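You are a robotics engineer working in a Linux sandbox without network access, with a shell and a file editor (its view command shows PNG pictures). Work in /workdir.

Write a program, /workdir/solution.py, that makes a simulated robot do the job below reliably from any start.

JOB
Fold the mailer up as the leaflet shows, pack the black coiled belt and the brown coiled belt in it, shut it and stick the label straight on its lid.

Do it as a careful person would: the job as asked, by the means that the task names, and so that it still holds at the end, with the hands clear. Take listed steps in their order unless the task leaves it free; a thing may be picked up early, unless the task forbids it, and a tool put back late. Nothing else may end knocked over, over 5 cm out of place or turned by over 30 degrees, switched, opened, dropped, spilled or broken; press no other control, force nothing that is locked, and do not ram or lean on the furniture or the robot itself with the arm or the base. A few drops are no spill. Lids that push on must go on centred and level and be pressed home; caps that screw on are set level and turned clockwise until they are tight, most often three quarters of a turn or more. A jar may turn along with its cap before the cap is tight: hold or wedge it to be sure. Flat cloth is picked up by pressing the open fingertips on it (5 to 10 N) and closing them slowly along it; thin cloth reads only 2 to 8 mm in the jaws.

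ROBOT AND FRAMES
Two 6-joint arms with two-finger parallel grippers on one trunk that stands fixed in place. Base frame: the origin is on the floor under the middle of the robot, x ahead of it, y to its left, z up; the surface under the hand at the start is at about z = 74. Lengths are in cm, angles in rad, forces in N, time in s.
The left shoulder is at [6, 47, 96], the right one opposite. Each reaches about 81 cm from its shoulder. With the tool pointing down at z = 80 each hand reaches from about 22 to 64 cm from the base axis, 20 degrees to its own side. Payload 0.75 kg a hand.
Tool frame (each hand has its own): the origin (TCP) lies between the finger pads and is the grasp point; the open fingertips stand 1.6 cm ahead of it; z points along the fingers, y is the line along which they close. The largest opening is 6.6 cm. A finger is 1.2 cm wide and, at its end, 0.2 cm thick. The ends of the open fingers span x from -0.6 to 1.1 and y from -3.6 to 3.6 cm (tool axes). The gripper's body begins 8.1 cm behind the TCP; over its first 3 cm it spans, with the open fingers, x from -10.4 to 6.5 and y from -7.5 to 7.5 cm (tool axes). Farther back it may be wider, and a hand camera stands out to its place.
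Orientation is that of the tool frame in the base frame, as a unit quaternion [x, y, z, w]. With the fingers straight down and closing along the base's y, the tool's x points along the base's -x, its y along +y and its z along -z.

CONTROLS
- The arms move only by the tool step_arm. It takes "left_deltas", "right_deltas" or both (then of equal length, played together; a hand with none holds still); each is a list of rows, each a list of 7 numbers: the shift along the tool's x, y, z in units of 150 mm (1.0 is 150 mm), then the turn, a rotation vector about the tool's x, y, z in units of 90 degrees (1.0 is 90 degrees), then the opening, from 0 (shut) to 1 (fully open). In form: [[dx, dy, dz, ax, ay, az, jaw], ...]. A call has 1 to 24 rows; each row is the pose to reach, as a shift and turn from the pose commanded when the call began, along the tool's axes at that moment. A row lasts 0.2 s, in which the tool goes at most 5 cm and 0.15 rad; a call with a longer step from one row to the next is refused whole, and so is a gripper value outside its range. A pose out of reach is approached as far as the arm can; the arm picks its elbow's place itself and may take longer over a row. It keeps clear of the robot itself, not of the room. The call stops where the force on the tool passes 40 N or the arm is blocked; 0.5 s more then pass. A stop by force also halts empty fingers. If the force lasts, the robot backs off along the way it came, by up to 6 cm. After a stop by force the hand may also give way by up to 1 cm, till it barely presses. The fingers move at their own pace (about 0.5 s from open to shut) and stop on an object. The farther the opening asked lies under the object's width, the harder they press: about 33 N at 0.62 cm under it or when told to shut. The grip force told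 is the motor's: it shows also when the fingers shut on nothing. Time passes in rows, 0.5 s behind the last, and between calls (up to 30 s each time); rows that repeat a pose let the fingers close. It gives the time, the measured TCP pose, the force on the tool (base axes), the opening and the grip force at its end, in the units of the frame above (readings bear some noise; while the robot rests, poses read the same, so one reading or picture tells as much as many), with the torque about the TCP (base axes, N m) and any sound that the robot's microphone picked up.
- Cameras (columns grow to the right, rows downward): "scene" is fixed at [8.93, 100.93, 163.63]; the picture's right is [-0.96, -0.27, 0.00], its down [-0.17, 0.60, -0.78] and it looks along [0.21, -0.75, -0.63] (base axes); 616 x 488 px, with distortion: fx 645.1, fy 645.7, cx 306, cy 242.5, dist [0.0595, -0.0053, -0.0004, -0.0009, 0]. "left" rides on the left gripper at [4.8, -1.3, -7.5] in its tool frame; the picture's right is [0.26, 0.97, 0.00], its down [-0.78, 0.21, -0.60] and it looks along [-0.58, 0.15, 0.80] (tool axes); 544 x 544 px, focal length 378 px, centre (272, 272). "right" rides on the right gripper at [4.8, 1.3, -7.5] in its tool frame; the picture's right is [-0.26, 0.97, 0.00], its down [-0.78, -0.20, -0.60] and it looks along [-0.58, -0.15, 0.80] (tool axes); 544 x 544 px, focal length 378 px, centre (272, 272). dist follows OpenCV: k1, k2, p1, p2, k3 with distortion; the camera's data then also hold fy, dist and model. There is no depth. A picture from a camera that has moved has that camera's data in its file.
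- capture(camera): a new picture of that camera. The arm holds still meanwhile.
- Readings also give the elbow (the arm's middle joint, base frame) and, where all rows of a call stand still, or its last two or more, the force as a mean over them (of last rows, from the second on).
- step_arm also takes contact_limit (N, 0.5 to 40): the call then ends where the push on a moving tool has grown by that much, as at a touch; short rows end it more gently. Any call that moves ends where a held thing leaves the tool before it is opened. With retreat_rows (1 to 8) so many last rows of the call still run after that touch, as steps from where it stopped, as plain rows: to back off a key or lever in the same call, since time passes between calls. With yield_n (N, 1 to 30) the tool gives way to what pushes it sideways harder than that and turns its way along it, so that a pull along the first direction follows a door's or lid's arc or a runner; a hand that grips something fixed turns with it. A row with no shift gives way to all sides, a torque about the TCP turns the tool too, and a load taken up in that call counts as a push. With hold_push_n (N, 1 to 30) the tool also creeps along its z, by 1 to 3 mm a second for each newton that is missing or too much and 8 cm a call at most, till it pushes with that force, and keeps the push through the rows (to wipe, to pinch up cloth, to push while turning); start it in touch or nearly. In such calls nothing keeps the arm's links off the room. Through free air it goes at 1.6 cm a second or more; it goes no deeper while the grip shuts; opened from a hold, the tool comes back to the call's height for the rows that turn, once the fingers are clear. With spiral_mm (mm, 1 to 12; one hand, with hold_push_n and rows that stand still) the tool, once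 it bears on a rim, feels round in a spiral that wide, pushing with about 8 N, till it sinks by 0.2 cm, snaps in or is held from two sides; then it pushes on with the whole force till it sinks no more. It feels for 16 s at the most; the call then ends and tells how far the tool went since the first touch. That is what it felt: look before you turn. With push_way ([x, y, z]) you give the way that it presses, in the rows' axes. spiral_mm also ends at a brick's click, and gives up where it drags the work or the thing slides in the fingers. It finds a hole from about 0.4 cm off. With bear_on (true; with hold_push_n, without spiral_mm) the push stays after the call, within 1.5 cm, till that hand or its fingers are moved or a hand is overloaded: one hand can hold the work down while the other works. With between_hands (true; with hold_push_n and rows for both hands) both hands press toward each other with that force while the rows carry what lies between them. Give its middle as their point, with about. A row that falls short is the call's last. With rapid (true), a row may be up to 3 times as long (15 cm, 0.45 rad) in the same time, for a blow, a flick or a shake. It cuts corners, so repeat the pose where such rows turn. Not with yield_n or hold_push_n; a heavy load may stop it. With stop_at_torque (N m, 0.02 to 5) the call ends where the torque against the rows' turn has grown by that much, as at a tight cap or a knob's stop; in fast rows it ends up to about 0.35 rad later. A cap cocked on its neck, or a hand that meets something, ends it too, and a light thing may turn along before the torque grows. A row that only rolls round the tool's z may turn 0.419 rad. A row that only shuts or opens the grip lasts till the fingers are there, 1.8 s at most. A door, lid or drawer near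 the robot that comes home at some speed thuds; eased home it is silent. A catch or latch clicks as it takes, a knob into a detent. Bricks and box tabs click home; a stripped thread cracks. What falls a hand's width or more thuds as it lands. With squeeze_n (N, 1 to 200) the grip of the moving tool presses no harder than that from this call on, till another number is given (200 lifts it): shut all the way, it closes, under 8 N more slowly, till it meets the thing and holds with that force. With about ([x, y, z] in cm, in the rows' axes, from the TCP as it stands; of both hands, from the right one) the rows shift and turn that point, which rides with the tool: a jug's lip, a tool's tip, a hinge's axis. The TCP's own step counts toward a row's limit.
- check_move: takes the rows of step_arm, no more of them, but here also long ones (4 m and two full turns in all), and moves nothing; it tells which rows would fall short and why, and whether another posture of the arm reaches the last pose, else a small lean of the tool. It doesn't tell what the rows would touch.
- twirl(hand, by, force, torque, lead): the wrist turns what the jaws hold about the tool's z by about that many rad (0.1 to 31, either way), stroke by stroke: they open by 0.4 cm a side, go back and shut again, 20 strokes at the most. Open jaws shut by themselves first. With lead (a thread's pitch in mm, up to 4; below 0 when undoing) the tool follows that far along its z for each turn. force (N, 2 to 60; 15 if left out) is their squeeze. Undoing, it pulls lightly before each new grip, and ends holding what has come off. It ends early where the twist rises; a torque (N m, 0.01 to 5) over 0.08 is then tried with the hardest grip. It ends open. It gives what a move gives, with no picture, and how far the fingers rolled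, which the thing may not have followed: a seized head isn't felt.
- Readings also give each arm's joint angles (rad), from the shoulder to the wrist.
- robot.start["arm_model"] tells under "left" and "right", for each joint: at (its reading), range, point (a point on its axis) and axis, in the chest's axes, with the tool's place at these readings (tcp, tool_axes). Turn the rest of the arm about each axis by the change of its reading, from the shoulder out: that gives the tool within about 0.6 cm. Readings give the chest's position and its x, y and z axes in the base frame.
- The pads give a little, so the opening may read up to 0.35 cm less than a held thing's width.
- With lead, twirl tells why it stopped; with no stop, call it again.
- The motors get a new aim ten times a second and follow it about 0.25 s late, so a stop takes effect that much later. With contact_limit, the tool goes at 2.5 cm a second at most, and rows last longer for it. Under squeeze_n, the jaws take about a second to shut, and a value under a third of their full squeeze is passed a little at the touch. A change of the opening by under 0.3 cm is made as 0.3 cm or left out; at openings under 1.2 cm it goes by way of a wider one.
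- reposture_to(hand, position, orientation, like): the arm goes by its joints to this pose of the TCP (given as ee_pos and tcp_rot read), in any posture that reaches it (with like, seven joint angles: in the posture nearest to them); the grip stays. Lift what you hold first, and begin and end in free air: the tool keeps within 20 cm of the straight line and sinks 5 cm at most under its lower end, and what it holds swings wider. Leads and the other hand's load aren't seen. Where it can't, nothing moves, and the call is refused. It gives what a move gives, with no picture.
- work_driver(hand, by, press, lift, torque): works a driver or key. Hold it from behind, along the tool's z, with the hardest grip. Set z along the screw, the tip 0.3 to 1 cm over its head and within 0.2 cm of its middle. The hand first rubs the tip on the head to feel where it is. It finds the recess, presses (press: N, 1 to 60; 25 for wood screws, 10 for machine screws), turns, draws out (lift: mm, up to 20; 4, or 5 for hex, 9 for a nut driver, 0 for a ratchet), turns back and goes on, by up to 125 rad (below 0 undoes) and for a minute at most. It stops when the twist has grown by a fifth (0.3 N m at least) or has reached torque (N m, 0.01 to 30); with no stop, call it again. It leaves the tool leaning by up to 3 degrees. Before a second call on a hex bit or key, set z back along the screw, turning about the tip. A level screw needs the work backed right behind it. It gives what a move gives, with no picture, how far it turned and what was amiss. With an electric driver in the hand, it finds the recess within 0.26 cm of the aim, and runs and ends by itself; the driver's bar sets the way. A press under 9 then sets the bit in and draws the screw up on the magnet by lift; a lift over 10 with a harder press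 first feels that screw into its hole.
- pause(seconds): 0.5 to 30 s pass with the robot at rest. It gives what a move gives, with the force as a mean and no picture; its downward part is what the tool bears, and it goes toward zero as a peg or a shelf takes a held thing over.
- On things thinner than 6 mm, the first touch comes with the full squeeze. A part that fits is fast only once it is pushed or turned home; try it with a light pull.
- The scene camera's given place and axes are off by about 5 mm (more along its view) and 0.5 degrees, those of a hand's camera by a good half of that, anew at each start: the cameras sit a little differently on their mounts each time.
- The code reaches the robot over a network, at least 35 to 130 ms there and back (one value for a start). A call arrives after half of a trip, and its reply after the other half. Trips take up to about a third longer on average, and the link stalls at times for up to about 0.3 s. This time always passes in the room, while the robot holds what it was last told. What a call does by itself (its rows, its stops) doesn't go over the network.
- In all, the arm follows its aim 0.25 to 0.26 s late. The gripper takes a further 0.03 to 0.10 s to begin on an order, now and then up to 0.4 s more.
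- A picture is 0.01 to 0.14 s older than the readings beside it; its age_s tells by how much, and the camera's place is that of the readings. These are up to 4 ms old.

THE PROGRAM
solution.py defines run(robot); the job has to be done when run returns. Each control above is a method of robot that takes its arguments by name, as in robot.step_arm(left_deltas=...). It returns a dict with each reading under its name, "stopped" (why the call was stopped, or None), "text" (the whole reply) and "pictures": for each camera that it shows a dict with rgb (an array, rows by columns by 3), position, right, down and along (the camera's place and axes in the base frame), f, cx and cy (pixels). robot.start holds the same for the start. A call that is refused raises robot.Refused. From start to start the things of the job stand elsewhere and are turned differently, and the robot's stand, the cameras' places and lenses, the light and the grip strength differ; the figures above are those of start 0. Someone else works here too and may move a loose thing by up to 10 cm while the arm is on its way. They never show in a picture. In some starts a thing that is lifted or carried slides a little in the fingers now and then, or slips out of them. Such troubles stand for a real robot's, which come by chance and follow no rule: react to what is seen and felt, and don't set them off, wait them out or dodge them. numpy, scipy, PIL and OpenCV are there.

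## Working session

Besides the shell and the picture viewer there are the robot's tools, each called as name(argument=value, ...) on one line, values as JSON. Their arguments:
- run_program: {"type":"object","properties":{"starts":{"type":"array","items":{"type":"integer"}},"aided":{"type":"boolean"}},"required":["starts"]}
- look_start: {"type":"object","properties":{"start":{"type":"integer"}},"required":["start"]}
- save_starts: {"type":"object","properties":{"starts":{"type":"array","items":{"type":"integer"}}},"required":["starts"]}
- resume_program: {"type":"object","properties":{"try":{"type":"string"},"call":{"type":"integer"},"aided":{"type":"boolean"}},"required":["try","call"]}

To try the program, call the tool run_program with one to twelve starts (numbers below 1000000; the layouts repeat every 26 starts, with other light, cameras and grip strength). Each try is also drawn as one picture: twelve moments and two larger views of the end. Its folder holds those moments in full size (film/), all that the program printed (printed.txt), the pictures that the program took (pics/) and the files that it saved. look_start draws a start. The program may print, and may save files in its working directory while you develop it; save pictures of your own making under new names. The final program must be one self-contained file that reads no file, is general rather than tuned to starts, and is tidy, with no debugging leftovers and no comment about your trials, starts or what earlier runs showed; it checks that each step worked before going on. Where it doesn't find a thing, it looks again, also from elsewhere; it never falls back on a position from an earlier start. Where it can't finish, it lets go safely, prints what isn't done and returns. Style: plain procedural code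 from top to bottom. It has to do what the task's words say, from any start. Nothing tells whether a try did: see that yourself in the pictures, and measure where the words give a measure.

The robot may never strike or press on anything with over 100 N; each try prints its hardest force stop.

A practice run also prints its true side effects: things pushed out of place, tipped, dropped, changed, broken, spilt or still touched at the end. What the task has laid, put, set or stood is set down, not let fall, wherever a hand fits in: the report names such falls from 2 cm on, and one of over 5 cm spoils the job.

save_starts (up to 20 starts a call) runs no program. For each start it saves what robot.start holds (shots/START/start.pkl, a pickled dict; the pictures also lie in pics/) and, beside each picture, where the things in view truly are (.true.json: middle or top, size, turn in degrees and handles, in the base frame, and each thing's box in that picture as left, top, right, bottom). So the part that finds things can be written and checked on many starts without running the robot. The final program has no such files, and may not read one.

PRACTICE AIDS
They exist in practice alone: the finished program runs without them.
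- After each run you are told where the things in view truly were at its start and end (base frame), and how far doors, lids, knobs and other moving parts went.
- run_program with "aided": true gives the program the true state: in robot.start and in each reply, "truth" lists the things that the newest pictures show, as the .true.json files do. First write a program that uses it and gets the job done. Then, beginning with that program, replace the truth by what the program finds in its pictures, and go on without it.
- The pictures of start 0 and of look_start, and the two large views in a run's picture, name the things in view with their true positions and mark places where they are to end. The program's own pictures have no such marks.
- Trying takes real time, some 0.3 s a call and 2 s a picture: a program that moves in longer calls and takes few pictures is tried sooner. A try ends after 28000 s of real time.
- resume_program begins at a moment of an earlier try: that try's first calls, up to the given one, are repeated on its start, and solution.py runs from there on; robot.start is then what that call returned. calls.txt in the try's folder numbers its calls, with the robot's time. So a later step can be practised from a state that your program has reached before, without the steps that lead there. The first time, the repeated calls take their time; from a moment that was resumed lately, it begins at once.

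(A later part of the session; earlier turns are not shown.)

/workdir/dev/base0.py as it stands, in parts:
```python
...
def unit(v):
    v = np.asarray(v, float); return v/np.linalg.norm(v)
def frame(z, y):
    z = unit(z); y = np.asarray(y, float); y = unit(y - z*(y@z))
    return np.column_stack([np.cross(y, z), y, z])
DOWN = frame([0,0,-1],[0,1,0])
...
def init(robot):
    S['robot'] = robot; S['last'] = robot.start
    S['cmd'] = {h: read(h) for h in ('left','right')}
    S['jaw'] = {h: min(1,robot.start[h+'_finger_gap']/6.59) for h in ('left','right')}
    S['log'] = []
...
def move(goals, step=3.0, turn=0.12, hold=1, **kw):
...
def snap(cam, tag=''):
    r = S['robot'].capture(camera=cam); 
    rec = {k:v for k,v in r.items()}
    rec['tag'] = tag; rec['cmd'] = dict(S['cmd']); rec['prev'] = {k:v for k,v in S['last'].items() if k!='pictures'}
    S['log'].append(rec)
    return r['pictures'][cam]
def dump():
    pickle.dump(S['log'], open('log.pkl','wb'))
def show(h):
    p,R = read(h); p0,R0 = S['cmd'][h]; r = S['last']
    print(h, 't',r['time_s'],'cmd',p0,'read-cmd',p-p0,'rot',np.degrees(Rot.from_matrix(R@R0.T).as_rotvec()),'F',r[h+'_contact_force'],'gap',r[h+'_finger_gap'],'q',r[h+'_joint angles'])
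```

```bash
cd /workdir; ls runs/003_start0 runs/003_start0/pics; cat runs/003_start0/printed.txt | head -40; cat runs/003_start0/calls.txt | head
```

```text
runs/003_start0:
calls.txt
film
film.png
log.pkl
pics
printed.txt
solution.py

runs/003_start0/pics:
000_left.json
000_left.png
000_right.json
000_right.png
000_scene.json
000_scene.png
002_right.json
002_right.png
004_right.json
004_right.png
005_scene.json
005_scene.png
007_right.json
007_right.png
009_right.json
009_right.png
012_right.json
012_right.png
014_right.json
014_right.png
016_right.json
016_right.png
018_right.json
018_right.png
021_right.json
021_right.png
['Refused', 'start']
time_s: 1.7
left_ee_pos: [35.23, 29.93, 104.74]
left_tcp_rot: [0.0, 1.0, 0.002, -0.004]
left_contact_force: [6.3, -4.0, 2.6]
left_torque: [0.15, 0.13, 0.0]
left_finger_gap: 6.59
left_grasp_force: 0.0
left_joint angles: [0.529, -0.061, 0.0, 1.686, 0.002, 1.529, 0.527]
left_elbow: [9.49, 44.92, 126.29]
right_ee_pos: [30.35, -1.3, 107.44]
right_tcp_rot: [-0.001, 1.0, 0.0, 0.0]
right_contact_force: [-2.8, -3.4, -1.5]
right_torque: [0.1, -0.04, 0.0]
right_finger_gap: 6.59
right_grasp_force: 0.1
right_joint angles: [1.082, 0.798, 0.0, 0.258, 0.0, 2.084, 1.079]
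right_elbow: [18.1, -24.42, 112.71]
right hand out of reach, approached as far as the arm can: row 5 (row 5: the arm is stretched; short by 1.6 cm and 0.0 rad)
left joints allow a turn about the tool's z of: [3.491, -2.443]
right joints allow a turn about the tool's z of: [1.92, -4.014]
chest position: [-0.0, 0.01, 95.99]
chest axes: [[1.0, 0.0, 0.0], [0.0, 1.0, 0.0], [0.0, 0.0, 1.0]]
dict_keys(['stopped', 'text', 'time_s', 'left_ee_pos', 'left_tcp_rot', 'left_contact_force', 'left_torque', 'left_finger_gap', 'left_grasp_force', 'left_joint angles', 'left_elbow', 'right_ee_pos', 'right_tcp_rot', 'right_contact_force', 'right_torque', 'right_finger_gap', 'right_grasp_force', 'right_joint angles', 'right_elbow', 'right hand out of reach, approached as far as the arm can', "left joints allow a turn about the tool's z of", "right joints allow a turn about the tool's z of", 'chest position', 'chest axes', 'truth', 'pictures']) dict_keys([])
left t 1.7 cmd [ 35.  30. 105.] read-cmd [ 0.23 -0.07 -0.26] rot [ 0.23  0.46 -0.  ] F [6.3, -4.0, 2.6] gap 6.59 q [0.529, -0.061, 0.0, 1.686, 0.002, 1.529, 0.527]
right t 1.7 cmd [ 30.   0. 108.] read-cmd [ 0.35 -1.3  -0.56] rot [-0.    0.    0.11] F [-2.8, -3.4, -1.5] gap 6.59 q [1.082, 0.798, 0.0, 0.258, 0.0, 2.084, 1.079]
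dict_keys(['stopped', 'text', 'taken', 'truth', 'pictures', 'tag', 'cmd', 'prev'])
taken
right t 2.6 cmd [ 30.   0. 105.] read-cmd [ 0.31 -1.1   1.22] rot [ -0.78 -33.85   0.61] F [2.1, 6.2, 1.2] gap 6.59 q [1.08, 0.799, 0.0, 0.304, 0.012, 2.063, 1.079]
right t 3.5 cmd [ 50.   0. 105.] read-cmd [-19.62  -1.21   1.57] rot [ -0.48 -33.97   0.4 ] F [-1.4, -2.0, -1.4] gap 6.59 q [1.077, 0.798, 0.0, 0.293, 0.012, 2.068, 1.079]
right t 6.0 cmd [ 50.   0. 105.] read-cmd [-19.52  -1.13   1.2 ] rot [ -1.33 -33.67   0.29] F [1.5, 9.1, 1.4] gap 6.59 q [1.368, 0.403, 0.0, 1.23, -0.848, 1.395, 1.466]
right t 7.8 cmd [ 62.   0. 100.] read-cmd [-18.86  -1.48   9.85] rot [  0.24 -33.9   -0.1 ] F [-5.0, -9.4, -2.9] gap 6.59 q [1.098, 0.602, 0.0, 0.737, -0.672, 1.426, 1.066]
right t 9.3 cmd [ 62.  -8. 100.] read-cmd [-18.71  -1.17   8.77] rot [ -0.73 -33.07   0.29] F [4.5, 8.2, 2.4] gap 6.59 q [1.014, 0.309, 0.0, 1.244, -0.67, 1.225, 1.122]
right t 11.1 cmd [ 62.   8. 100.] read-cmd [-18.82  -6.74   9.83] rot [  0.35 -33.79   0.03] F [-1.5, -5.4, -1.0] gap 6.59 q [1.119, 0.848, 0.0, 0.279, -0.668, 1.604, 0.951]
right t 12.6 cmd [58.  8. 92.] read-cmd [-13.85  -6.41   7.3 ] rot [ -1.09 -33.07   0.49] F [5.8, 12.5, 0.6] gap 6.59 q [1.105, 0.742, 0.0, 0.834, -0.698, 1.267, 1.206]
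right t 14.6 cmd [58. -8. 92.] read-cmd [-13.61  -6.53   7.95] rot [ -0.22 -32.96  -0.14] F [4.6, 5.9, -0.5] gap 6.59 q [0.922, 0.223, 0.0, 1.667, -0.766, 0.908, 1.306]
1 1.7 s step_arm
2 1.8 s capture
3 2.6 s step_arm
4 2.6 s capture
5 2.7 s capture
6 3.5 s step_arm
7 3.6 s capture
8 6.0 s step_arm
9 6.0 s capture
10 7.8 s step_arm
```

```bash
cd /workdir; cat dev/base0.py > solution.py; cat >> solution.py <<'EOF'
def run(robot):
    init(robot)
    tilt = lambda a: Rot.from_euler('y',-a,degrees=True).as_matrix()@DOWN
    move({'left':([40,15,105],tilt(10),1),'right':([30,-25,105],DOWN,1)}); show('left'); snap('left')
    move({'left':([52,10,100],tilt(20),1)}); show('left'); snap('left')
    for x,y,z in [(62,18,98),(62,8,98),(60,0,98),(58,0,90),(58,8,90),(58,18,90)]:
        move({'left':([x,y,z],tilt(25),1)}); show('left'); snap('left')
    move({'left':([40,15,100],tilt(-20),1)}); show('left'); snap('left')
    move({'left':([30,10,100],tilt(-30),1)}); show('left'); snap('left')
    move({'left':([25,10,90],tilt(-30),1)}); show('left'); snap('left')
    move({'left':([40,5,90],tilt(-10),1)}); show('left'); snap('left')
    move({'right':([30,-30,92],tilt(-10),1)}); show('right'); snap('right')
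    dump()
EOF
```

```text
(no output)
```

run_program(starts=[0], aided=true)

```text
start 0: the program ran to its end; ended at 22 s after 26 calls; force stops 0; side effects: none; picture: runs/004_start0/film.png
truly, at the start (base frame, cm): mailer middle [28.7, 4.7, 74.1], turned -110.0 degrees; coiled belt middle [27.4, 33.0, 74.9], turned -168.0 degrees; mailer inside top [29.1, 4.6, 74.3], turned -110.0 degrees; coiled belt middle [59.0, 10.9, 74.9], turned 33.0 degrees; label middle [38.0, -30.9, 81.5], turned -101.0 degrees; mailer right back ear middle [32.4, -8.1, 74.1], turned to 0.0 degrees (shut 90.0, open 0.0); mailer right lid wing middle [40.4, -10.1, 74.1], turned to 0.0 degrees (shut 90.0, open 0.0); mailer right outer wall middle [24.6, -6.3, 74.1], turned to -0.0 degrees (shut 90.0, open 0.0); mailer right wall top middle [23.5, -9.4, 74.1], turned to -0.0 degrees (shut 90.0, open 0.0); mailer right inner wall middle [22.4, -12.4, 74.1], turned to -0.0 degrees (shut 90.0, open 0.0); mailer back wall middle [36.3, 1.9, 74.1], turned to -0.0 degrees (shut 90.0, open 0.0); mailer lid middle [43.8, -0.9, 74.1], turned to -0.0 degrees (shut 90.0, open 0.0); mailer left outer wall middle [32.9, 15.8, 74.1], turned to -0.0 degrees (shut 90.0, open 0.0); mailer left wall top middle [34.0, 18.8, 74.1], turned to -0.0 degrees (shut 90.0, open 0.0); mailer left front ear middle [25.0, 17.6, 74.1], turned to -0.0 degrees (shut 90.0, open 0.0); mailer left inner wall middle [35.1, 21.8, 74.1], turned to -0.0 degrees (shut 90.0, open 0.0)
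truly, at the end (base frame, cm): mailer middle [28.7, 4.7, 74.1], turned -110.0 degrees; coiled belt middle [27.4, 33.0, 74.9], turned -168.0 degrees; mailer inside top [29.1, 4.6, 74.3], turned -110.0 degrees; coiled belt middle [59.0, 10.9, 74.9], turned 33.0 degrees; label middle [38.0, -30.9, 81.5], turned -101.0 degrees; mailer left inner wall middle [35.1, 21.8, 74.1], turned to -0.0 degrees (shut 90.0, open 0.0); mailer left wall top middle [34.0, 18.8, 74.1], turned to -0.0 degrees (shut 90.0, open 0.0); mailer left back ear middle [39.9, 12.0, 74.1], turned to 0.0 degrees (shut 90.0, open 0.0); mailer left outer wall middle [32.9, 15.8, 74.1], turned to -0.0 degrees (shut 90.0, open 0.0); coiled belt middle [43.4, 30.8, 74.9], turned -130.0 degrees; label feeder middle [42.2, -31.7, 77.7], turned -101.0 degrees; mailer left lid wing middle [47.2, 8.3, 74.1], turned to 0.0 degrees (shut 90.0, open 0.0); mailer left front ear middle [25.0, 17.6, 74.1], turned to -0.0 degrees (shut 90.0, open 0.0); mailer back wall middle [36.3, 1.9, 74.1], turned to -0.0 degrees (shut 90.0, open 0.0); mailer right inner wall middle [22.4, -12.4, 74.1], turned to -0.0 degrees (shut 90.0, open 0.0); mailer lid middle [43.8, -0.9, 74.1], turned to -0.0 degrees (shut 90.0, open 0.0)
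truly, parts that move: mailer right back ear turns from 90 (shut) to 0 (open) degrees: 0 at the start, 0 to 0 on the way, 0 at the end; mailer right lid wing turns from 90 (shut) to 0 (open) degrees: 0 at the start, 0 to 0 on the way, 0 at the end; mailer right outer wall turns from 90 (shut) to 0 (open) degrees: -0 at the start, -0 to -0 on the way, -0 at the end; mailer right wall top turns from 90 (shut) to 0 (open) degrees: -0 at the start, -0 to -0 on the way, -0 at the end; mailer right inner wall turns from 90 (shut) to 0 (open) degrees: -0 at the start, -0 to -0 on the way, -0 at the end; mailer back wall turns from 90 (shut) to 0 (open) degrees: -0 at the start, -0 to -0 on the way, -0 at the end; mailer lid turns from 90 (shut) to 0 (open) degrees: -0 at the start, -0 to -0 on the way, -0 at the end; mailer left outer wall turns from 90 (shut) to 0 (open) degrees: -0 at the start, -0 to -0 on the way, -0 at the end
left t 2.1 cmd [ 40.  15. 105.] read-cmd [-0.22  0.05 -0.02] rot [0.11 0.48 0.01] F [-2.8, 2.5, -1.1] gap 6.59 q [0.81, 0.29, 0.0, 1.227, -0.12, 1.513, 0.81]
left t 4.0 cmd [ 52.  10. 100.] read-cmd [-0.21 -0.18  0.  ] rot [-0.05  0.55 -0.36] F [-10.4, 9.0, -4.2] gap 6.59 q [0.759, 0.717, 0.0, 0.714, -0.23, 1.459, 0.749]
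left t 5.9 cmd [62. 18. 98.] read-cmd [-0.12  0.11 -0.15] rot [0.09 0.76 0.14] F [-11.4, 7.0, -3.5] gap 6.59 q [0.545, 0.824, 0.0, 0.609, -0.22, 1.347, 0.557]
left t 7.0 cmd [62.  8. 98.] read-cmd [-0.24  7.13 -0.1 ] rot [-0.24  0.63 -0.52] F [-3.3, 2.2, -0.3] gap 6.59 q [0.588, 1.014, 0.0, 0.241, -0.225, 1.524, 0.55]
left t 7.9 cmd [60.  0. 98.] read-cmd [ 1.71 14.97 -0.16] rot [-0.34  0.51 -0.07] F [-3.2, 1.6, 1.0] gap 6.59 q [0.592, 1.018, 0.0, 0.236, -0.229, 1.525, 0.56]
left t 9.5 cmd [58.  0. 90.] read-cmd [ 1.58 14.96 -1.76] rot [0.56 1.68 0.12] F [13.2, -8.5, -1.5] gap 6.59 q [0.614, 0.841, 0.0, 0.895, -0.269, 1.087, 0.702]
left t 10.9 cmd [58.  8. 90.] read-cmd [ 1.62 14.89 -1.6 ] rot [0.29 1.46 0.3 ] F [10.4, -5.0, -1.7] gap 6.59 q [0.489, 0.663, 0.0, 1.222, -0.246, 0.908, 0.609]
left t 12.6 cmd [58. 18. 90.] read-cmd [ 1.56 14.88 -1.38] rot [-0.16  1.57  0.2 ] F [9.8, -2.9, -0.9] gap 6.59 q [0.298, 0.527, 0.0, 1.452, -0.166, 0.777, 0.398]
left t 14.8 cmd [ 40.  15. 100.] read-cmd [ 1.68 15.01 -1.2 ] rot [-0.04  1.2  -0.23] F [0.8, 0.2, -4.2] gap 6.59 q [0.377, 0.375, 0.0, 1.342, 0.136, 1.772, 0.377]
left t 16.5 cmd [ 30.  10. 100.] read-cmd [ 1.91 14.9  -0.65] rot [ 0.3   0.16 -0.2 ] F [6.7, -3.8, 0.5] gap 6.59 q [0.553, 0.248, 0.0, 1.56, 0.269, 1.789, 0.548]
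left t 18.1 cmd [25. 10. 90.] read-cmd [ 1.88 14.85  0.07] rot [-0.25 -0.57 -0.05] F [2.5, -1.4, 2.0] gap 6.59 q [0.625, 0.23, 0.0, 1.916, 0.297, 1.429, 0.513]
left t 20.2 cmd [40.  5. 90.] read-cmd [ 1.37 14.96  0.01] rot [-0.15  0.21 -0.45] F [-5.7, 3.4, 0.3] gap 6.59 q [0.606, 0.482, 0.0, 1.436, 0.106, 1.372, 0.569]
right t 22.0 cmd [ 30. -30.  92.] read-cmd [0.03 0.2  0.38] rot [ 0.48 -0.48  0.19] F [0.1, -0.8, 3.0] gap 6.59 q [0.557, -0.01, 0.0, 2.066, 0.101, 1.225, 0.511]
```

```bash
cd /workdir; cat > dev/sheet.py <<'EOF'
import sys,glob
from PIL import Image, ImageDraw
def sheet(files,out,cols=3,scale=1.0,crop=None):
    ims=[Image.open(f).convert('RGB') for f in files]
    if crop: ims=[i.crop(crop) for i in ims]
    w=int(max(i.width for i in ims)*scale);h=int(max(i.height for i in ims)*scale)
    W=Image.new('RGB',(w*cols,h*((len(ims)+cols-1)//cols)))
    for k,(f,i) in enumerate(zip(files,ims)):
        i=i.resize((int(i.width*scale),int(i.height*scale)),Image.LANCZOS)
        ImageDraw.Draw(i).text((3,3),f.split('/')[-1],fill=(255,255,0))
        W.paste(i,(w*(k%cols),h*(k//cols)))
    W.save(out)
if __name__=='__main__':
    sheet(sys.argv[3:],'/workdir/tmp/s.png',int(sys.argv[1]),float(sys.argv[2]))
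EOF
python3 dev/sheet.py 4 0.7 $(ls runs/004_start0/pics/*.png | tail -n +4)
```

```text
(no output)
```

View /workdir/tmp/s.png

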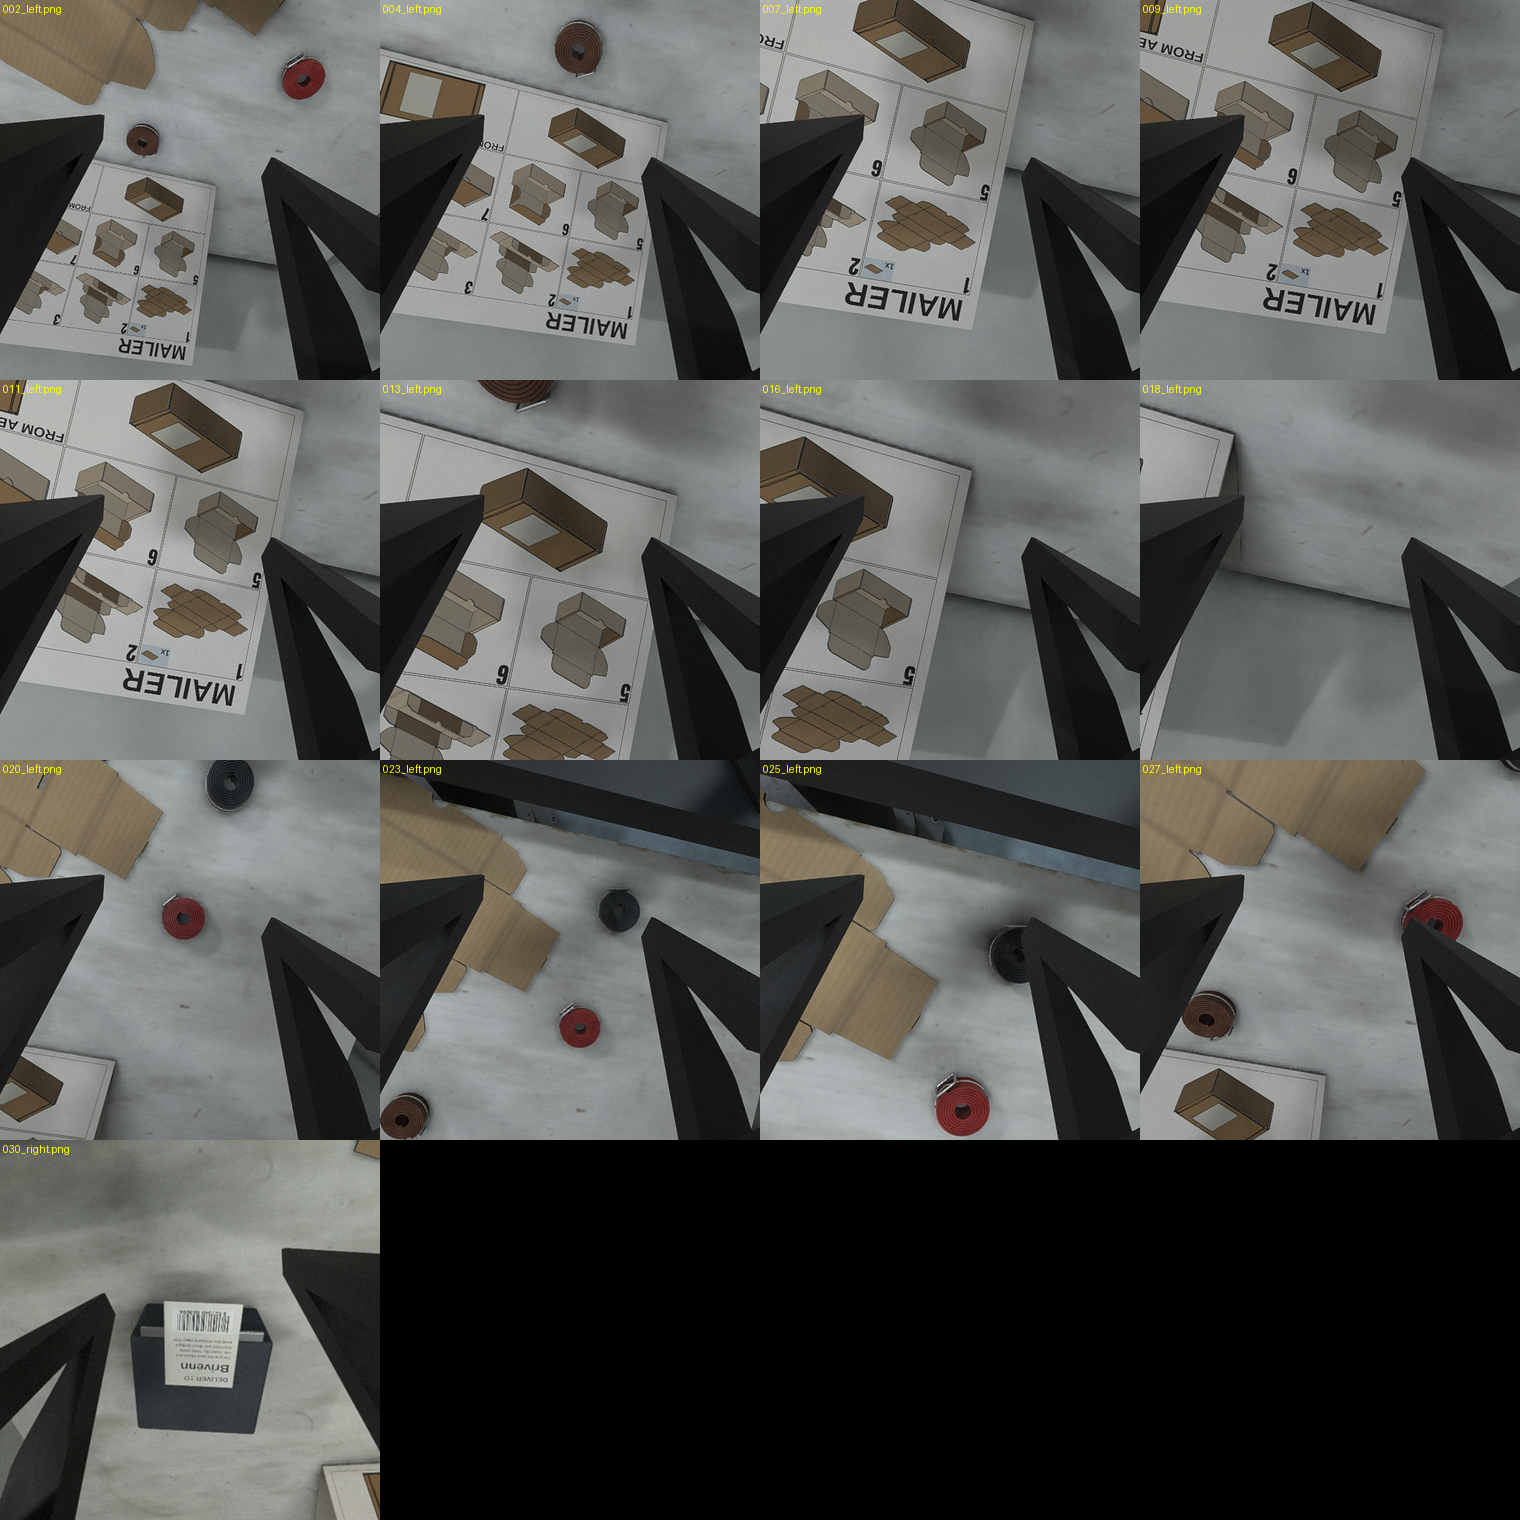

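```bash
cd /workdir; cat > dev/kin.py <<'EOF'
SH = {'left': np.array([6,47,96.]), 'right': np.array([6,-47,96.])}
L1, L2, L3, OFF = 30.594, 30.0, 19.97, 0.1974
def ik(h, p, R):
    w = np.asarray(p,float) - L3*R[:,2] - SH[h]
    psi = np.arctan2(w[1], w[0]); r = np.hypot(w[0], w[1]); d = np.linalg.norm(w)
    dd = min(d, L1+L2-1e-3)
    q1 = np.arctan2(r, w[2]) - np.arccos((L1*L1+dd*dd-L2*L2)/(2*L1*dd)) - OFF
    q3 = np.pi - np.arccos((L1*L1+L2*L2-dd*dd)/(2*L1*L2)) + OFF
    a = q1+q3
    f = np.array([np.sin(a)*np.cos(psi), np.sin(a)*np.sin(psi), np.cos(a)])
    n = np.array([-np.sin(psi), np.cos(psi), 0]); b = np.cross(n, f)
    z = R[:,2]
    q5 = np.arccos(np.clip(f@z,-1,1)); q4 = np.arctan2(z@n, z@b)
    n2 = unit(np.cross(f, z)+1e-9*n)
    q6 = np.arctan2(np.cross(n2, R[:,1])@z, n2@R[:,1])
    return np.array([psi, q1, q3, q4, q5, q6]), d
EOF
cat dev/base0.py dev/kin.py > /tmp/t.py; cat >> /tmp/t.py <<'EOF'
tilt = lambda a: Rot.from_euler('y',-a,degrees=True).as_matrix()@DOWN
print(ik('left',[52,10,100],tilt(20)), [0.759, 0.717, 0.0, 0.714, -0.23, 1.459, 0.749])
print(ik('right',[30,-30,92],tilt(-10)), [0.557, -0.01, 0.0, 2.066, 0.101, 1.225, 0.511])
for p in [(62,25,100),(62,17,100),(62,9,98),(60,2,97),(60,9,92),(58,2,92),(60,17,92)]: print(p,ik('left',p,frame([.4,-.3,-.8],[0,1,0])))
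EOF
python3 /tmp/t.py
cat dev/base0.py dev/kin.py > solution.py; cat >> solution.py <<'EOF'
def run(robot):
    init(robot)
    move({'right':([30,-25,105],DOWN,1)})
    R=frame([.4,-.3,-.8],[0,1,0])
    for p in [(50,15,102),(62,25,100),(62,17,100),(62,9,98),(60,2,97),(60,9,92),(58,2,92),(60,17,92)]:
        move({'left':(p,R,1)}); snap('left')
EOF
```

```text
(array([-0.76,  0.71,  0.73,  0.24,  1.45, -0.76]), np.float64(58.49404332898441)) [0.759, 0.717, 0.0, 0.714, -0.23, 1.459, 0.749]
(array([ 0.55, -0.  ,  2.07,  0.1 ,  1.22,  0.51]), np.float64(35.90153493324738)) [0.557, -0.01, 0.0, 2.066, 0.101, 1.225, 0.511]
(62, 25, 100) (array([-0.32,  0.52,  1.12, -0.21,  0.98, -0.17]), np.float64(54.24503631256676))
(62, 17, 100) (array([-0.46,  0.66,  0.88, -0.11,  1.05, -0.36]), np.float64(57.06940342920887))
(62, 9, 98) (array([-0.59,  0.94,  0.44, -0.03,  1.21, -0.51]), np.float64(60.16287515117592))
(60, 2, 97) (array([-0.7 ,  1.08,  0.21,  0.03,  1.3 , -0.63]), np.float64(62.35916359500284))
(60, 9, 92) (array([-0.61,  0.8 ,  0.9 , -0.02,  0.89, -0.52]), np.float64(56.94055044646271))
(58, 2, 92) (array([-0.73,  0.98,  0.55,  0.05,  1.05, -0.66]), np.float64(59.63379138727031))
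(60, 17, 92) (array([-0.48,  0.62,  1.22, -0.13,  0.75, -0.33]), np.float64(52.91345237207694))
```

run_program(starts=[19])

```text
start 19: the program ran to its end; ended at 17 s after 17 calls; force stops 0; side effects: none; picture: runs/005_start19/film.png
truly, at the start (base frame, cm): mailer middle [35.6, 20.2, 74.1], turned -107.0 degrees; coiled belt middle [63.9, 28.4, 74.9], turned -149.0 degrees; mailer inside top [36.0, 20.1, 74.3], turned -107.0 degrees; coiled belt middle [64.5, 38.2, 74.9], turned 26.0 degrees; label middle [49.4, -21.5, 81.5], turned -126.0 degrees; mailer right inner wall middle [30.2, 2.7, 74.1], turned to -0.0 degrees (shut 90.0, open 0.0); mailer right wall top middle [31.2, 5.8, 74.1], turned to -0.0 degrees (shut 90.0, open 0.0); mailer right back ear middle [40.0, 7.6, 74.1], turned to 0.0 degrees (shut 90.0, open 0.0); mailer right outer wall middle [32.1, 8.9, 74.1], turned to -0.0 degrees (shut 90.0, open 0.0); mailer left inner wall middle [40.9, 37.7, 74.1], turned to -0.0 degrees (shut 90.0, open 0.0); mailer right lid wing middle [48.1, 6.1, 74.1], turned to 0.0 degrees (shut 90.0, open 0.0); mailer left wall top middle [40.0, 34.6, 74.1], turned to -0.0 degrees (shut 90.0, open 0.0); mailer left front ear middle [31.1, 32.8, 74.1], turned to -0.0 degrees (shut 90.0, open 0.0); mailer left outer wall middle [39.0, 31.5, 74.1], turned to -0.0 degrees (shut 90.0, open 0.0); mailer right front ear middle [24.8, 12.3, 74.1], turned to -0.0 degrees (shut 90.0, open 0.0); coiled belt middle [48.4, 40.8, 74.9], turned -130.0 degrees
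truly, at the end (base frame, cm): mailer middle [35.6, 20.2, 74.1], turned -107.0 degrees; coiled belt middle [63.9, 28.4, 74.9], turned -149.0 degrees; mailer inside top [36.0, 20.1, 74.3], turned -107.0 degrees; coiled belt middle [64.5, 38.2, 74.9], turned 26.0 degrees; label middle [49.4, -21.5, 81.5], turned -126.0 degrees; mailer left lid wing middle [53.8, 24.9, 74.1], turned to 0.0 degrees (shut 90.0, open 0.0); mailer tuck flap middle [58.2, 13.3, 74.1], turned to -0.0 degrees (shut 90.0, open 0.0); mailer lid middle [50.9, 15.5, 74.1], turned to -0.0 degrees (shut 90.0, open 0.0); mailer left back ear middle [46.3, 28.1, 74.1], turned to 0.0 degrees (shut 90.0, open 0.0); mailer leaflet middle [81.3, 9.9, 87.3], turned -90.0 degrees; mailer back wall middle [43.3, 17.8, 74.1], turned to -0.0 degrees (shut 90.0, open 0.0); coiled belt middle [48.4, 40.8, 74.9], turned -130.0 degrees; mailer right lid wing middle [48.1, 6.1, 74.1], turned to 0.0 degrees (shut 90.0, open 0.0); mailer left outer wall middle [39.0, 31.5, 74.1], turned to -0.0 degrees (shut 90.0, open 0.0); mailer left wall top middle [40.0, 34.6, 74.1], turned to -0.0 degrees (shut 90.0, open 0.0); mailer left inner wall middle [40.9, 37.7, 74.1], turned to -0.0 degrees (shut 90.0, open 0.0)
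truly, parts that move: mailer right inner wall turns from 90 (shut) to 0 (open) degrees: -0 at the start, -0 to -0 on the way, -0 at the end; mailer right wall top turns from 90 (shut) to 0 (open) degrees: -0 at the start, -0 to -0 on the way, -0 at the end; mailer right back ear turns from 90 (shut) to 0 (open) degrees: 0 at the start, 0 to 0 on the way, 0 at the end; mailer right outer wall turns from 90 (shut) to 0 (open) degrees: -0 at the start, -0 to -0 on the way, -0 at the end; mailer left inner wall turns from 90 (shut) to 0 (open) degrees: -0 at the start, -0 to -0 on the way, -0 at the end; mailer right lid wing turns from 90 (shut) to 0 (open) degrees: 0 at the start, 0 to 0 on the way, 0 at the end; mailer left wall top turns from 90 (shut) to 0 (open) degrees: -0 at the start, -0 to -0 on the way, -0 at the end; mailer left front ear turns from 90 (shut) to 0 (open) degrees: -0 at the start, -0 to -0 on the way, -0 at the end
```

```bash
cd /workdir; python3 - <<'EOF'
import glob
from PIL import Image
fs=sorted(glob.glob('runs/005_start19/pics/*left.png'))[1:]
print(fs)
W=Image.new('RGB',(544*3,544*2))
for k,f in enumerate([fs[i] for i in (1,2,3,4,5,6)]):
    W.paste(Image.open(f).rotate(180),(544*(k%3),544*(k//3)))
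W.save('tmp/s.png')
EOF
```

```text
['runs/005_start19/pics/004_left.png', 'runs/005_start19/pics/006_left.png', 'runs/005_start19/pics/008_left.png', 'runs/005_start19/pics/011_left.png', 'runs/005_start19/pics/013_left.png', 'runs/005_start19/pics/015_left.png', 'runs/005_start19/pics/017_left.png', 'runs/005_start19/pics/020_left.png']
```

View /workdir/tmp/s.png

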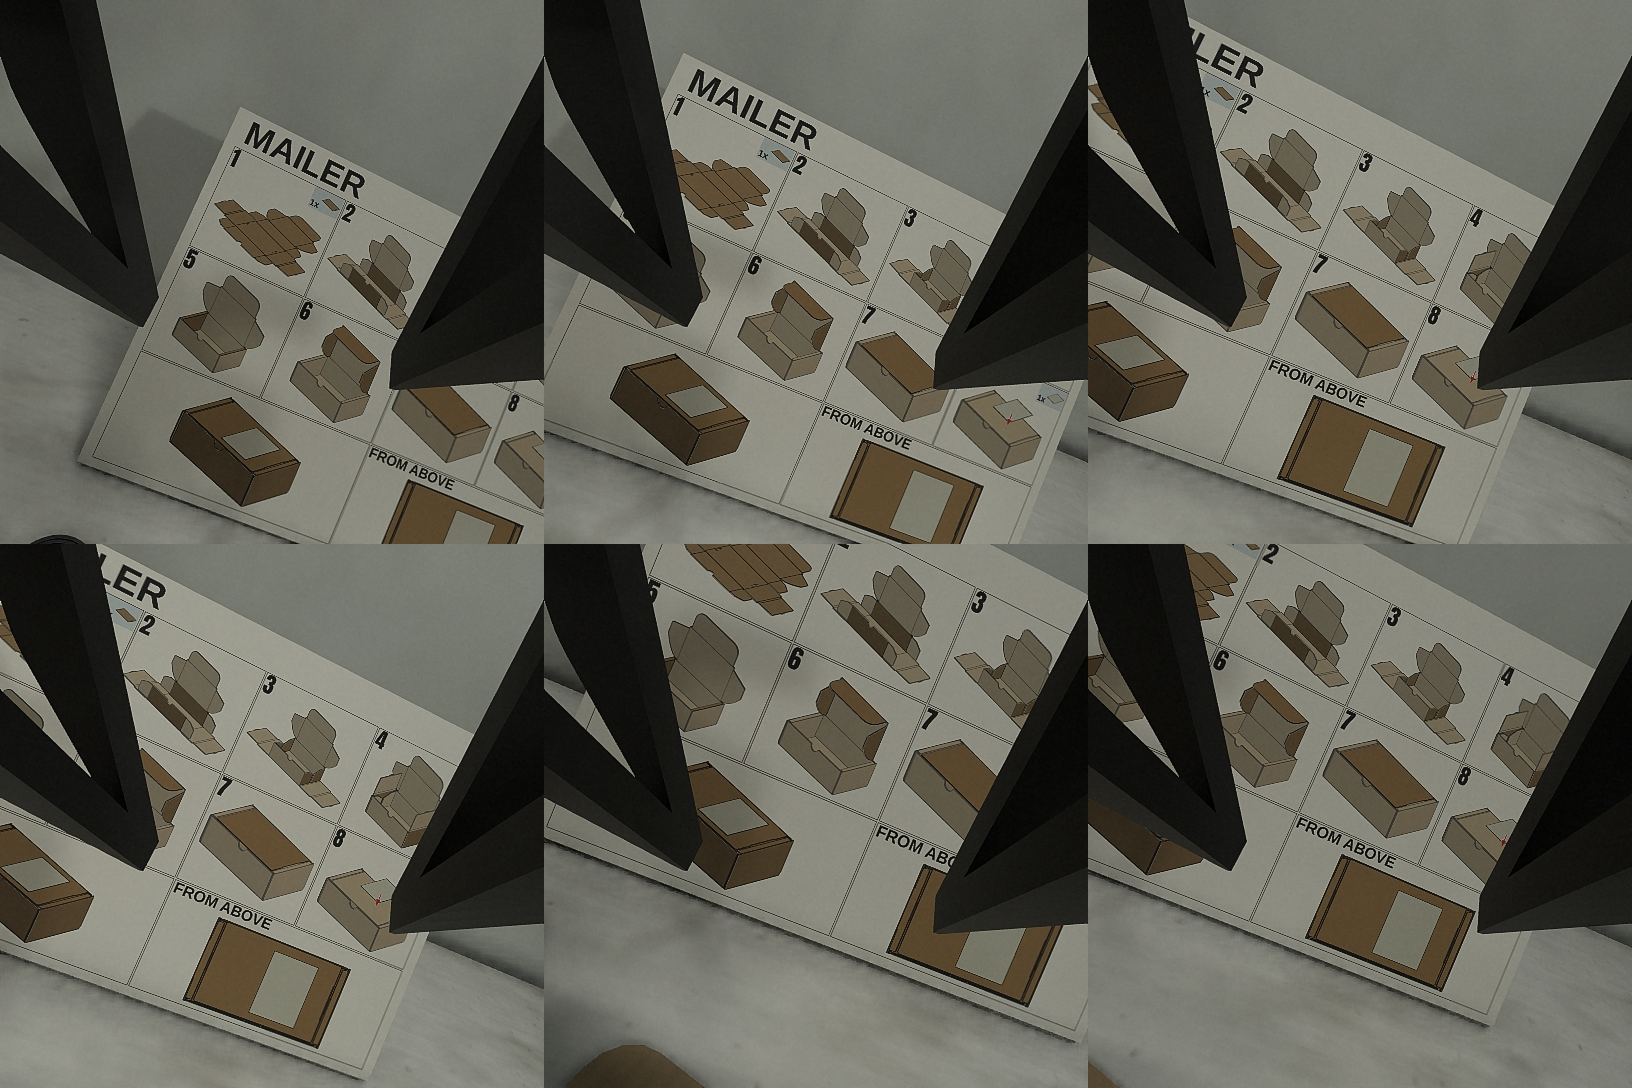

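```bash
cd /workdir; python3 - <<'EOF'
import glob,cv2,numpy as np
from PIL import Image
im=np.array(Image.open('runs/005_start19/pics/017_left.png').rotate(180))
im2=np.array(Image.open('runs/005_start19/pics/013_left.png').rotate(180))
im3=np.array(Image.open('runs/005_start19/pics/015_left.png').rotate(180))
def crop(im,c,w,h,ang=-23,s=4):
    M=cv2.getRotationMatrix2D(c,-ang,s); M[:,2]+=np.array([w/2,h/2])-np.array(c)
    o=cv2.warpAffine(im,M,(w,h),flags=cv2.INTER_CUBIC)
    return np.clip(o*1.5,0,255).astype(np.uint8)
a=crop(im,(300,380),800,560,-20,4.2)
b=crop(im3,(290,130),800,560,-23,2.6)
c=crop(im2,(370,240),800,560,-23,3.2)
d=crop(np.array(Image.open('runs/004_start0/pics/013_left.png').rotate(180)),(300,300),800,560,-15,2.0)
Image.fromarray(np.vstack([np.hstack([a,b]),np.hstack([c,d])])).save('tmp/s.png')
EOF
```

```text
(no output)
```

View /workdir/tmp/s.png

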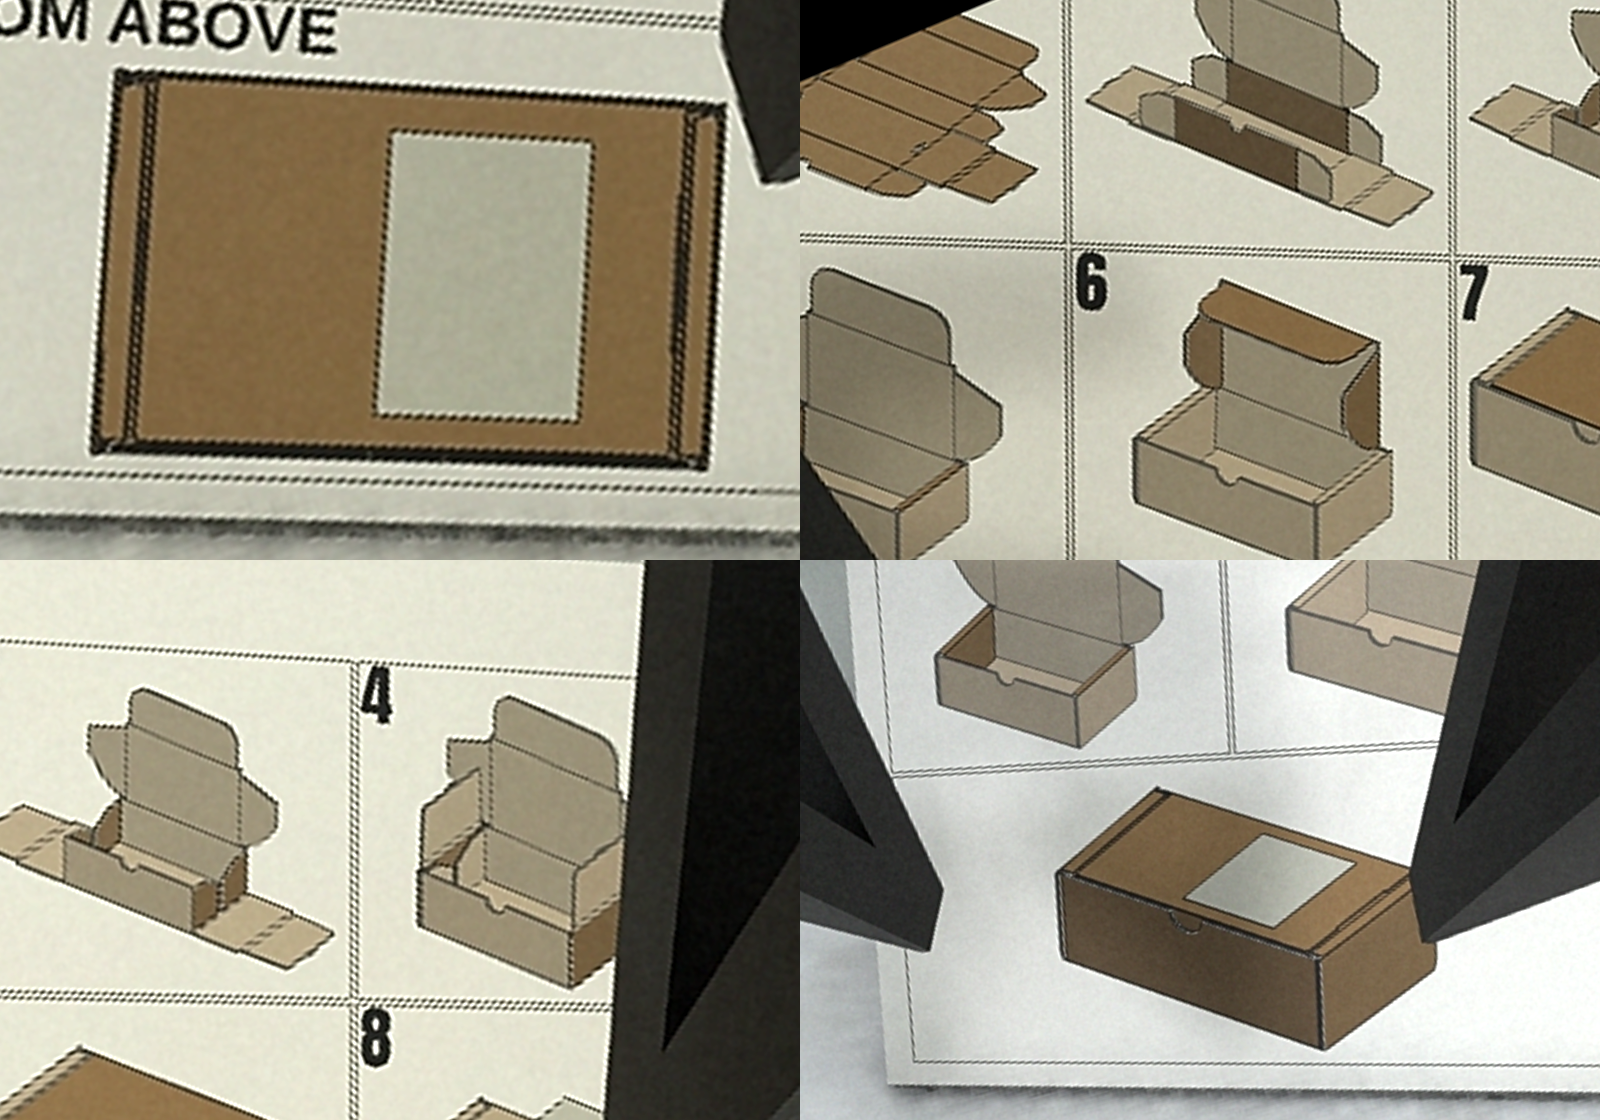

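```bash
cd /workdir; python3 - <<'EOF'
import json,numpy as np,collections
np.set_printoptions(precision=2,suppress=True)
acc=collections.defaultdict(list)
for s in range(26):
    T={}
    for c in ['scene','left','right']:
        for t in json.load(open(f'shots/{s}/pics/000_{c}.true.json'))['things']: T[t['name']]=t
    m=T['mailer']; c=np.array(m['centre'][:2])
    # refine yaw from far parts
    a=np.radians(m['yaw']+90)
    for n in ('mailer tuck flap','mailer lid'):
        if n in T:
            d=np.array(T[n]['centre'][:2])-c; a=np.arctan2(d[1],d[0]); break
    R=np.array([[np.cos(a),np.sin(a)],[-np.sin(a),np.cos(a)]])
    for n,t in T.items():
        if 'moves' in t:
            v=[R@(np.array(t['pivot'][:2])-c),R@(np.array(t['centre'][:2])-c)]
            v.append(R@(np.array(t['handles'][0][:2])-c) if 'handles' in t else np.zeros(2))
            acc[n].append(np.concatenate(v))
    if 'label feeder' in T:
        f=T['label feeder'];l=T['label'];a=np.radians(l['yaw']);R=np.array([[np.cos(a),np.sin(a)],[-np.sin(a),np.cos(a)]])
        print(R@(np.array(f['centre'][:2])-l['centre'][:2]))
for n in sorted(acc): print(n,len(acc[n]),np.mean(acc[n],0),np.std(acc[n],0).max().round(2))
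EOF
cat > dev/geo.py <<'EOF'
import numpy as np, cv2, json, pickle
def project(pic,P):
    P=np.asarray(P,float)-np.array(pic['position'])
    x=P@np.array(pic['right']);y=P@np.array(pic['down']);z=P@np.array(pic['along'])
    x=x/z;y=y/z
    if 'dist' in pic:
        k1,k2,p1,p2,k3=pic['dist'];r2=x*x+y*y;g=1+k1*r2+k2*r2**2+k3*r2**3
        x,y=x*g+2*p1*x*y+p2*(r2+2*x*x),y*g+p1*(r2+2*y*y)+2*p2*x*y
    return np.stack([pic['cx']+pic['f']*x,pic['cy']+pic.get('fy',pic['f'])*y],-1)
def rectify(pic,c,a,ext,res=30,z=74.3):
    x0,x1,y0,y1=ext
    X,Y=np.meshgrid(np.arange(x0,x1,1/res),np.arange(y1,y0,-1/res))
    P=np.stack([c[0]+X*np.cos(a)-Y*np.sin(a),c[1]+X*np.sin(a)+Y*np.cos(a),X*0+z],-1)
    uv=project(pic,P).astype(np.float32)
    return cv2.remap(pic['rgb'],uv[...,0],uv[...,1],cv2.INTER_CUBIC)
EOF
python3 - <<'EOF'
import sys;sys.path.insert(0,'/workdir/dev')
from geo import *
from PIL import Image
d=pickle.load(open('/workdir/shots/10/start.pkl','rb'))
o=rectify(d['pictures']['scene'],(35.2,0.5),np.radians(-28),(-13,28,-23,23),28)
o=np.ascontiguousarray(o)
for x in range(-12,28):
    for y in range(-22,23):
        cv2.circle(o,(int((x+13)*28),int((23-y)*28)),2 if (x%5==0 and y%5==0) else 0,(0,0,255),-1)
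Image.fromarray(o).save('/workdir/tmp/s.png')
EOF
```

```text
[-0.04  4.25]
[-0.04  4.25]
[0.   4.31]
mailer back wall 16 [ 5.16 -0.01  8.1   0.    0.    0.  ] 0.05
mailer front wall 15 [-5.15 -0.01 -8.08 -0.02  0.    0.  ] 0.07
mailer left back ear 16 [ 8.18  8.48  7.96 10.74  7.57 12.42] 0.08
mailer left front ear 19 [-8.18  8.48 -7.97 10.72 -7.58 12.42] 0.08
mailer left inner wall 23 [ 0.01 15.4   0.02 18.28  0.02 20.41] 0.11
mailer left lid wing 6 [15.89  7.69 16.09  9.85 17.1  11.9 ] 0.09
mailer left outer wall 21 [-0.01  8.82 -0.01 11.8   0.    0.  ] 0.07
mailer left wall top 24 [ 0.01 14.73  0.   15.09  0.    0.  ] 0.09
mailer lid 9 [11.06  0.02 16.06 -0.    0.    0.  ] 0.04
mailer right back ear 21 [  8.17  -8.49   7.95 -10.74   7.59 -12.45] 0.07
mailer right front ear 18 [ -8.17  -8.49  -7.97 -10.73  -7.58 -12.43] 0.09
mailer right inner wall 20 [  0.01 -15.41   0.   -18.29   0.   -20.43] 0.12
mailer right lid wing 11 [ 15.87  -7.71  16.06  -9.84  17.07 -11.91] 0.06
mailer right outer wall 26 [  0.    -8.84   0.01 -11.81   0.     0.  ] 0.06
mailer right wall top 24 [ -0.01 -14.73   0.01 -15.09   0.     0.  ] 0.09
mailer tuck flap 1 [20.97  0.02 23.58  0.   25.38  0.03] 0.0
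```

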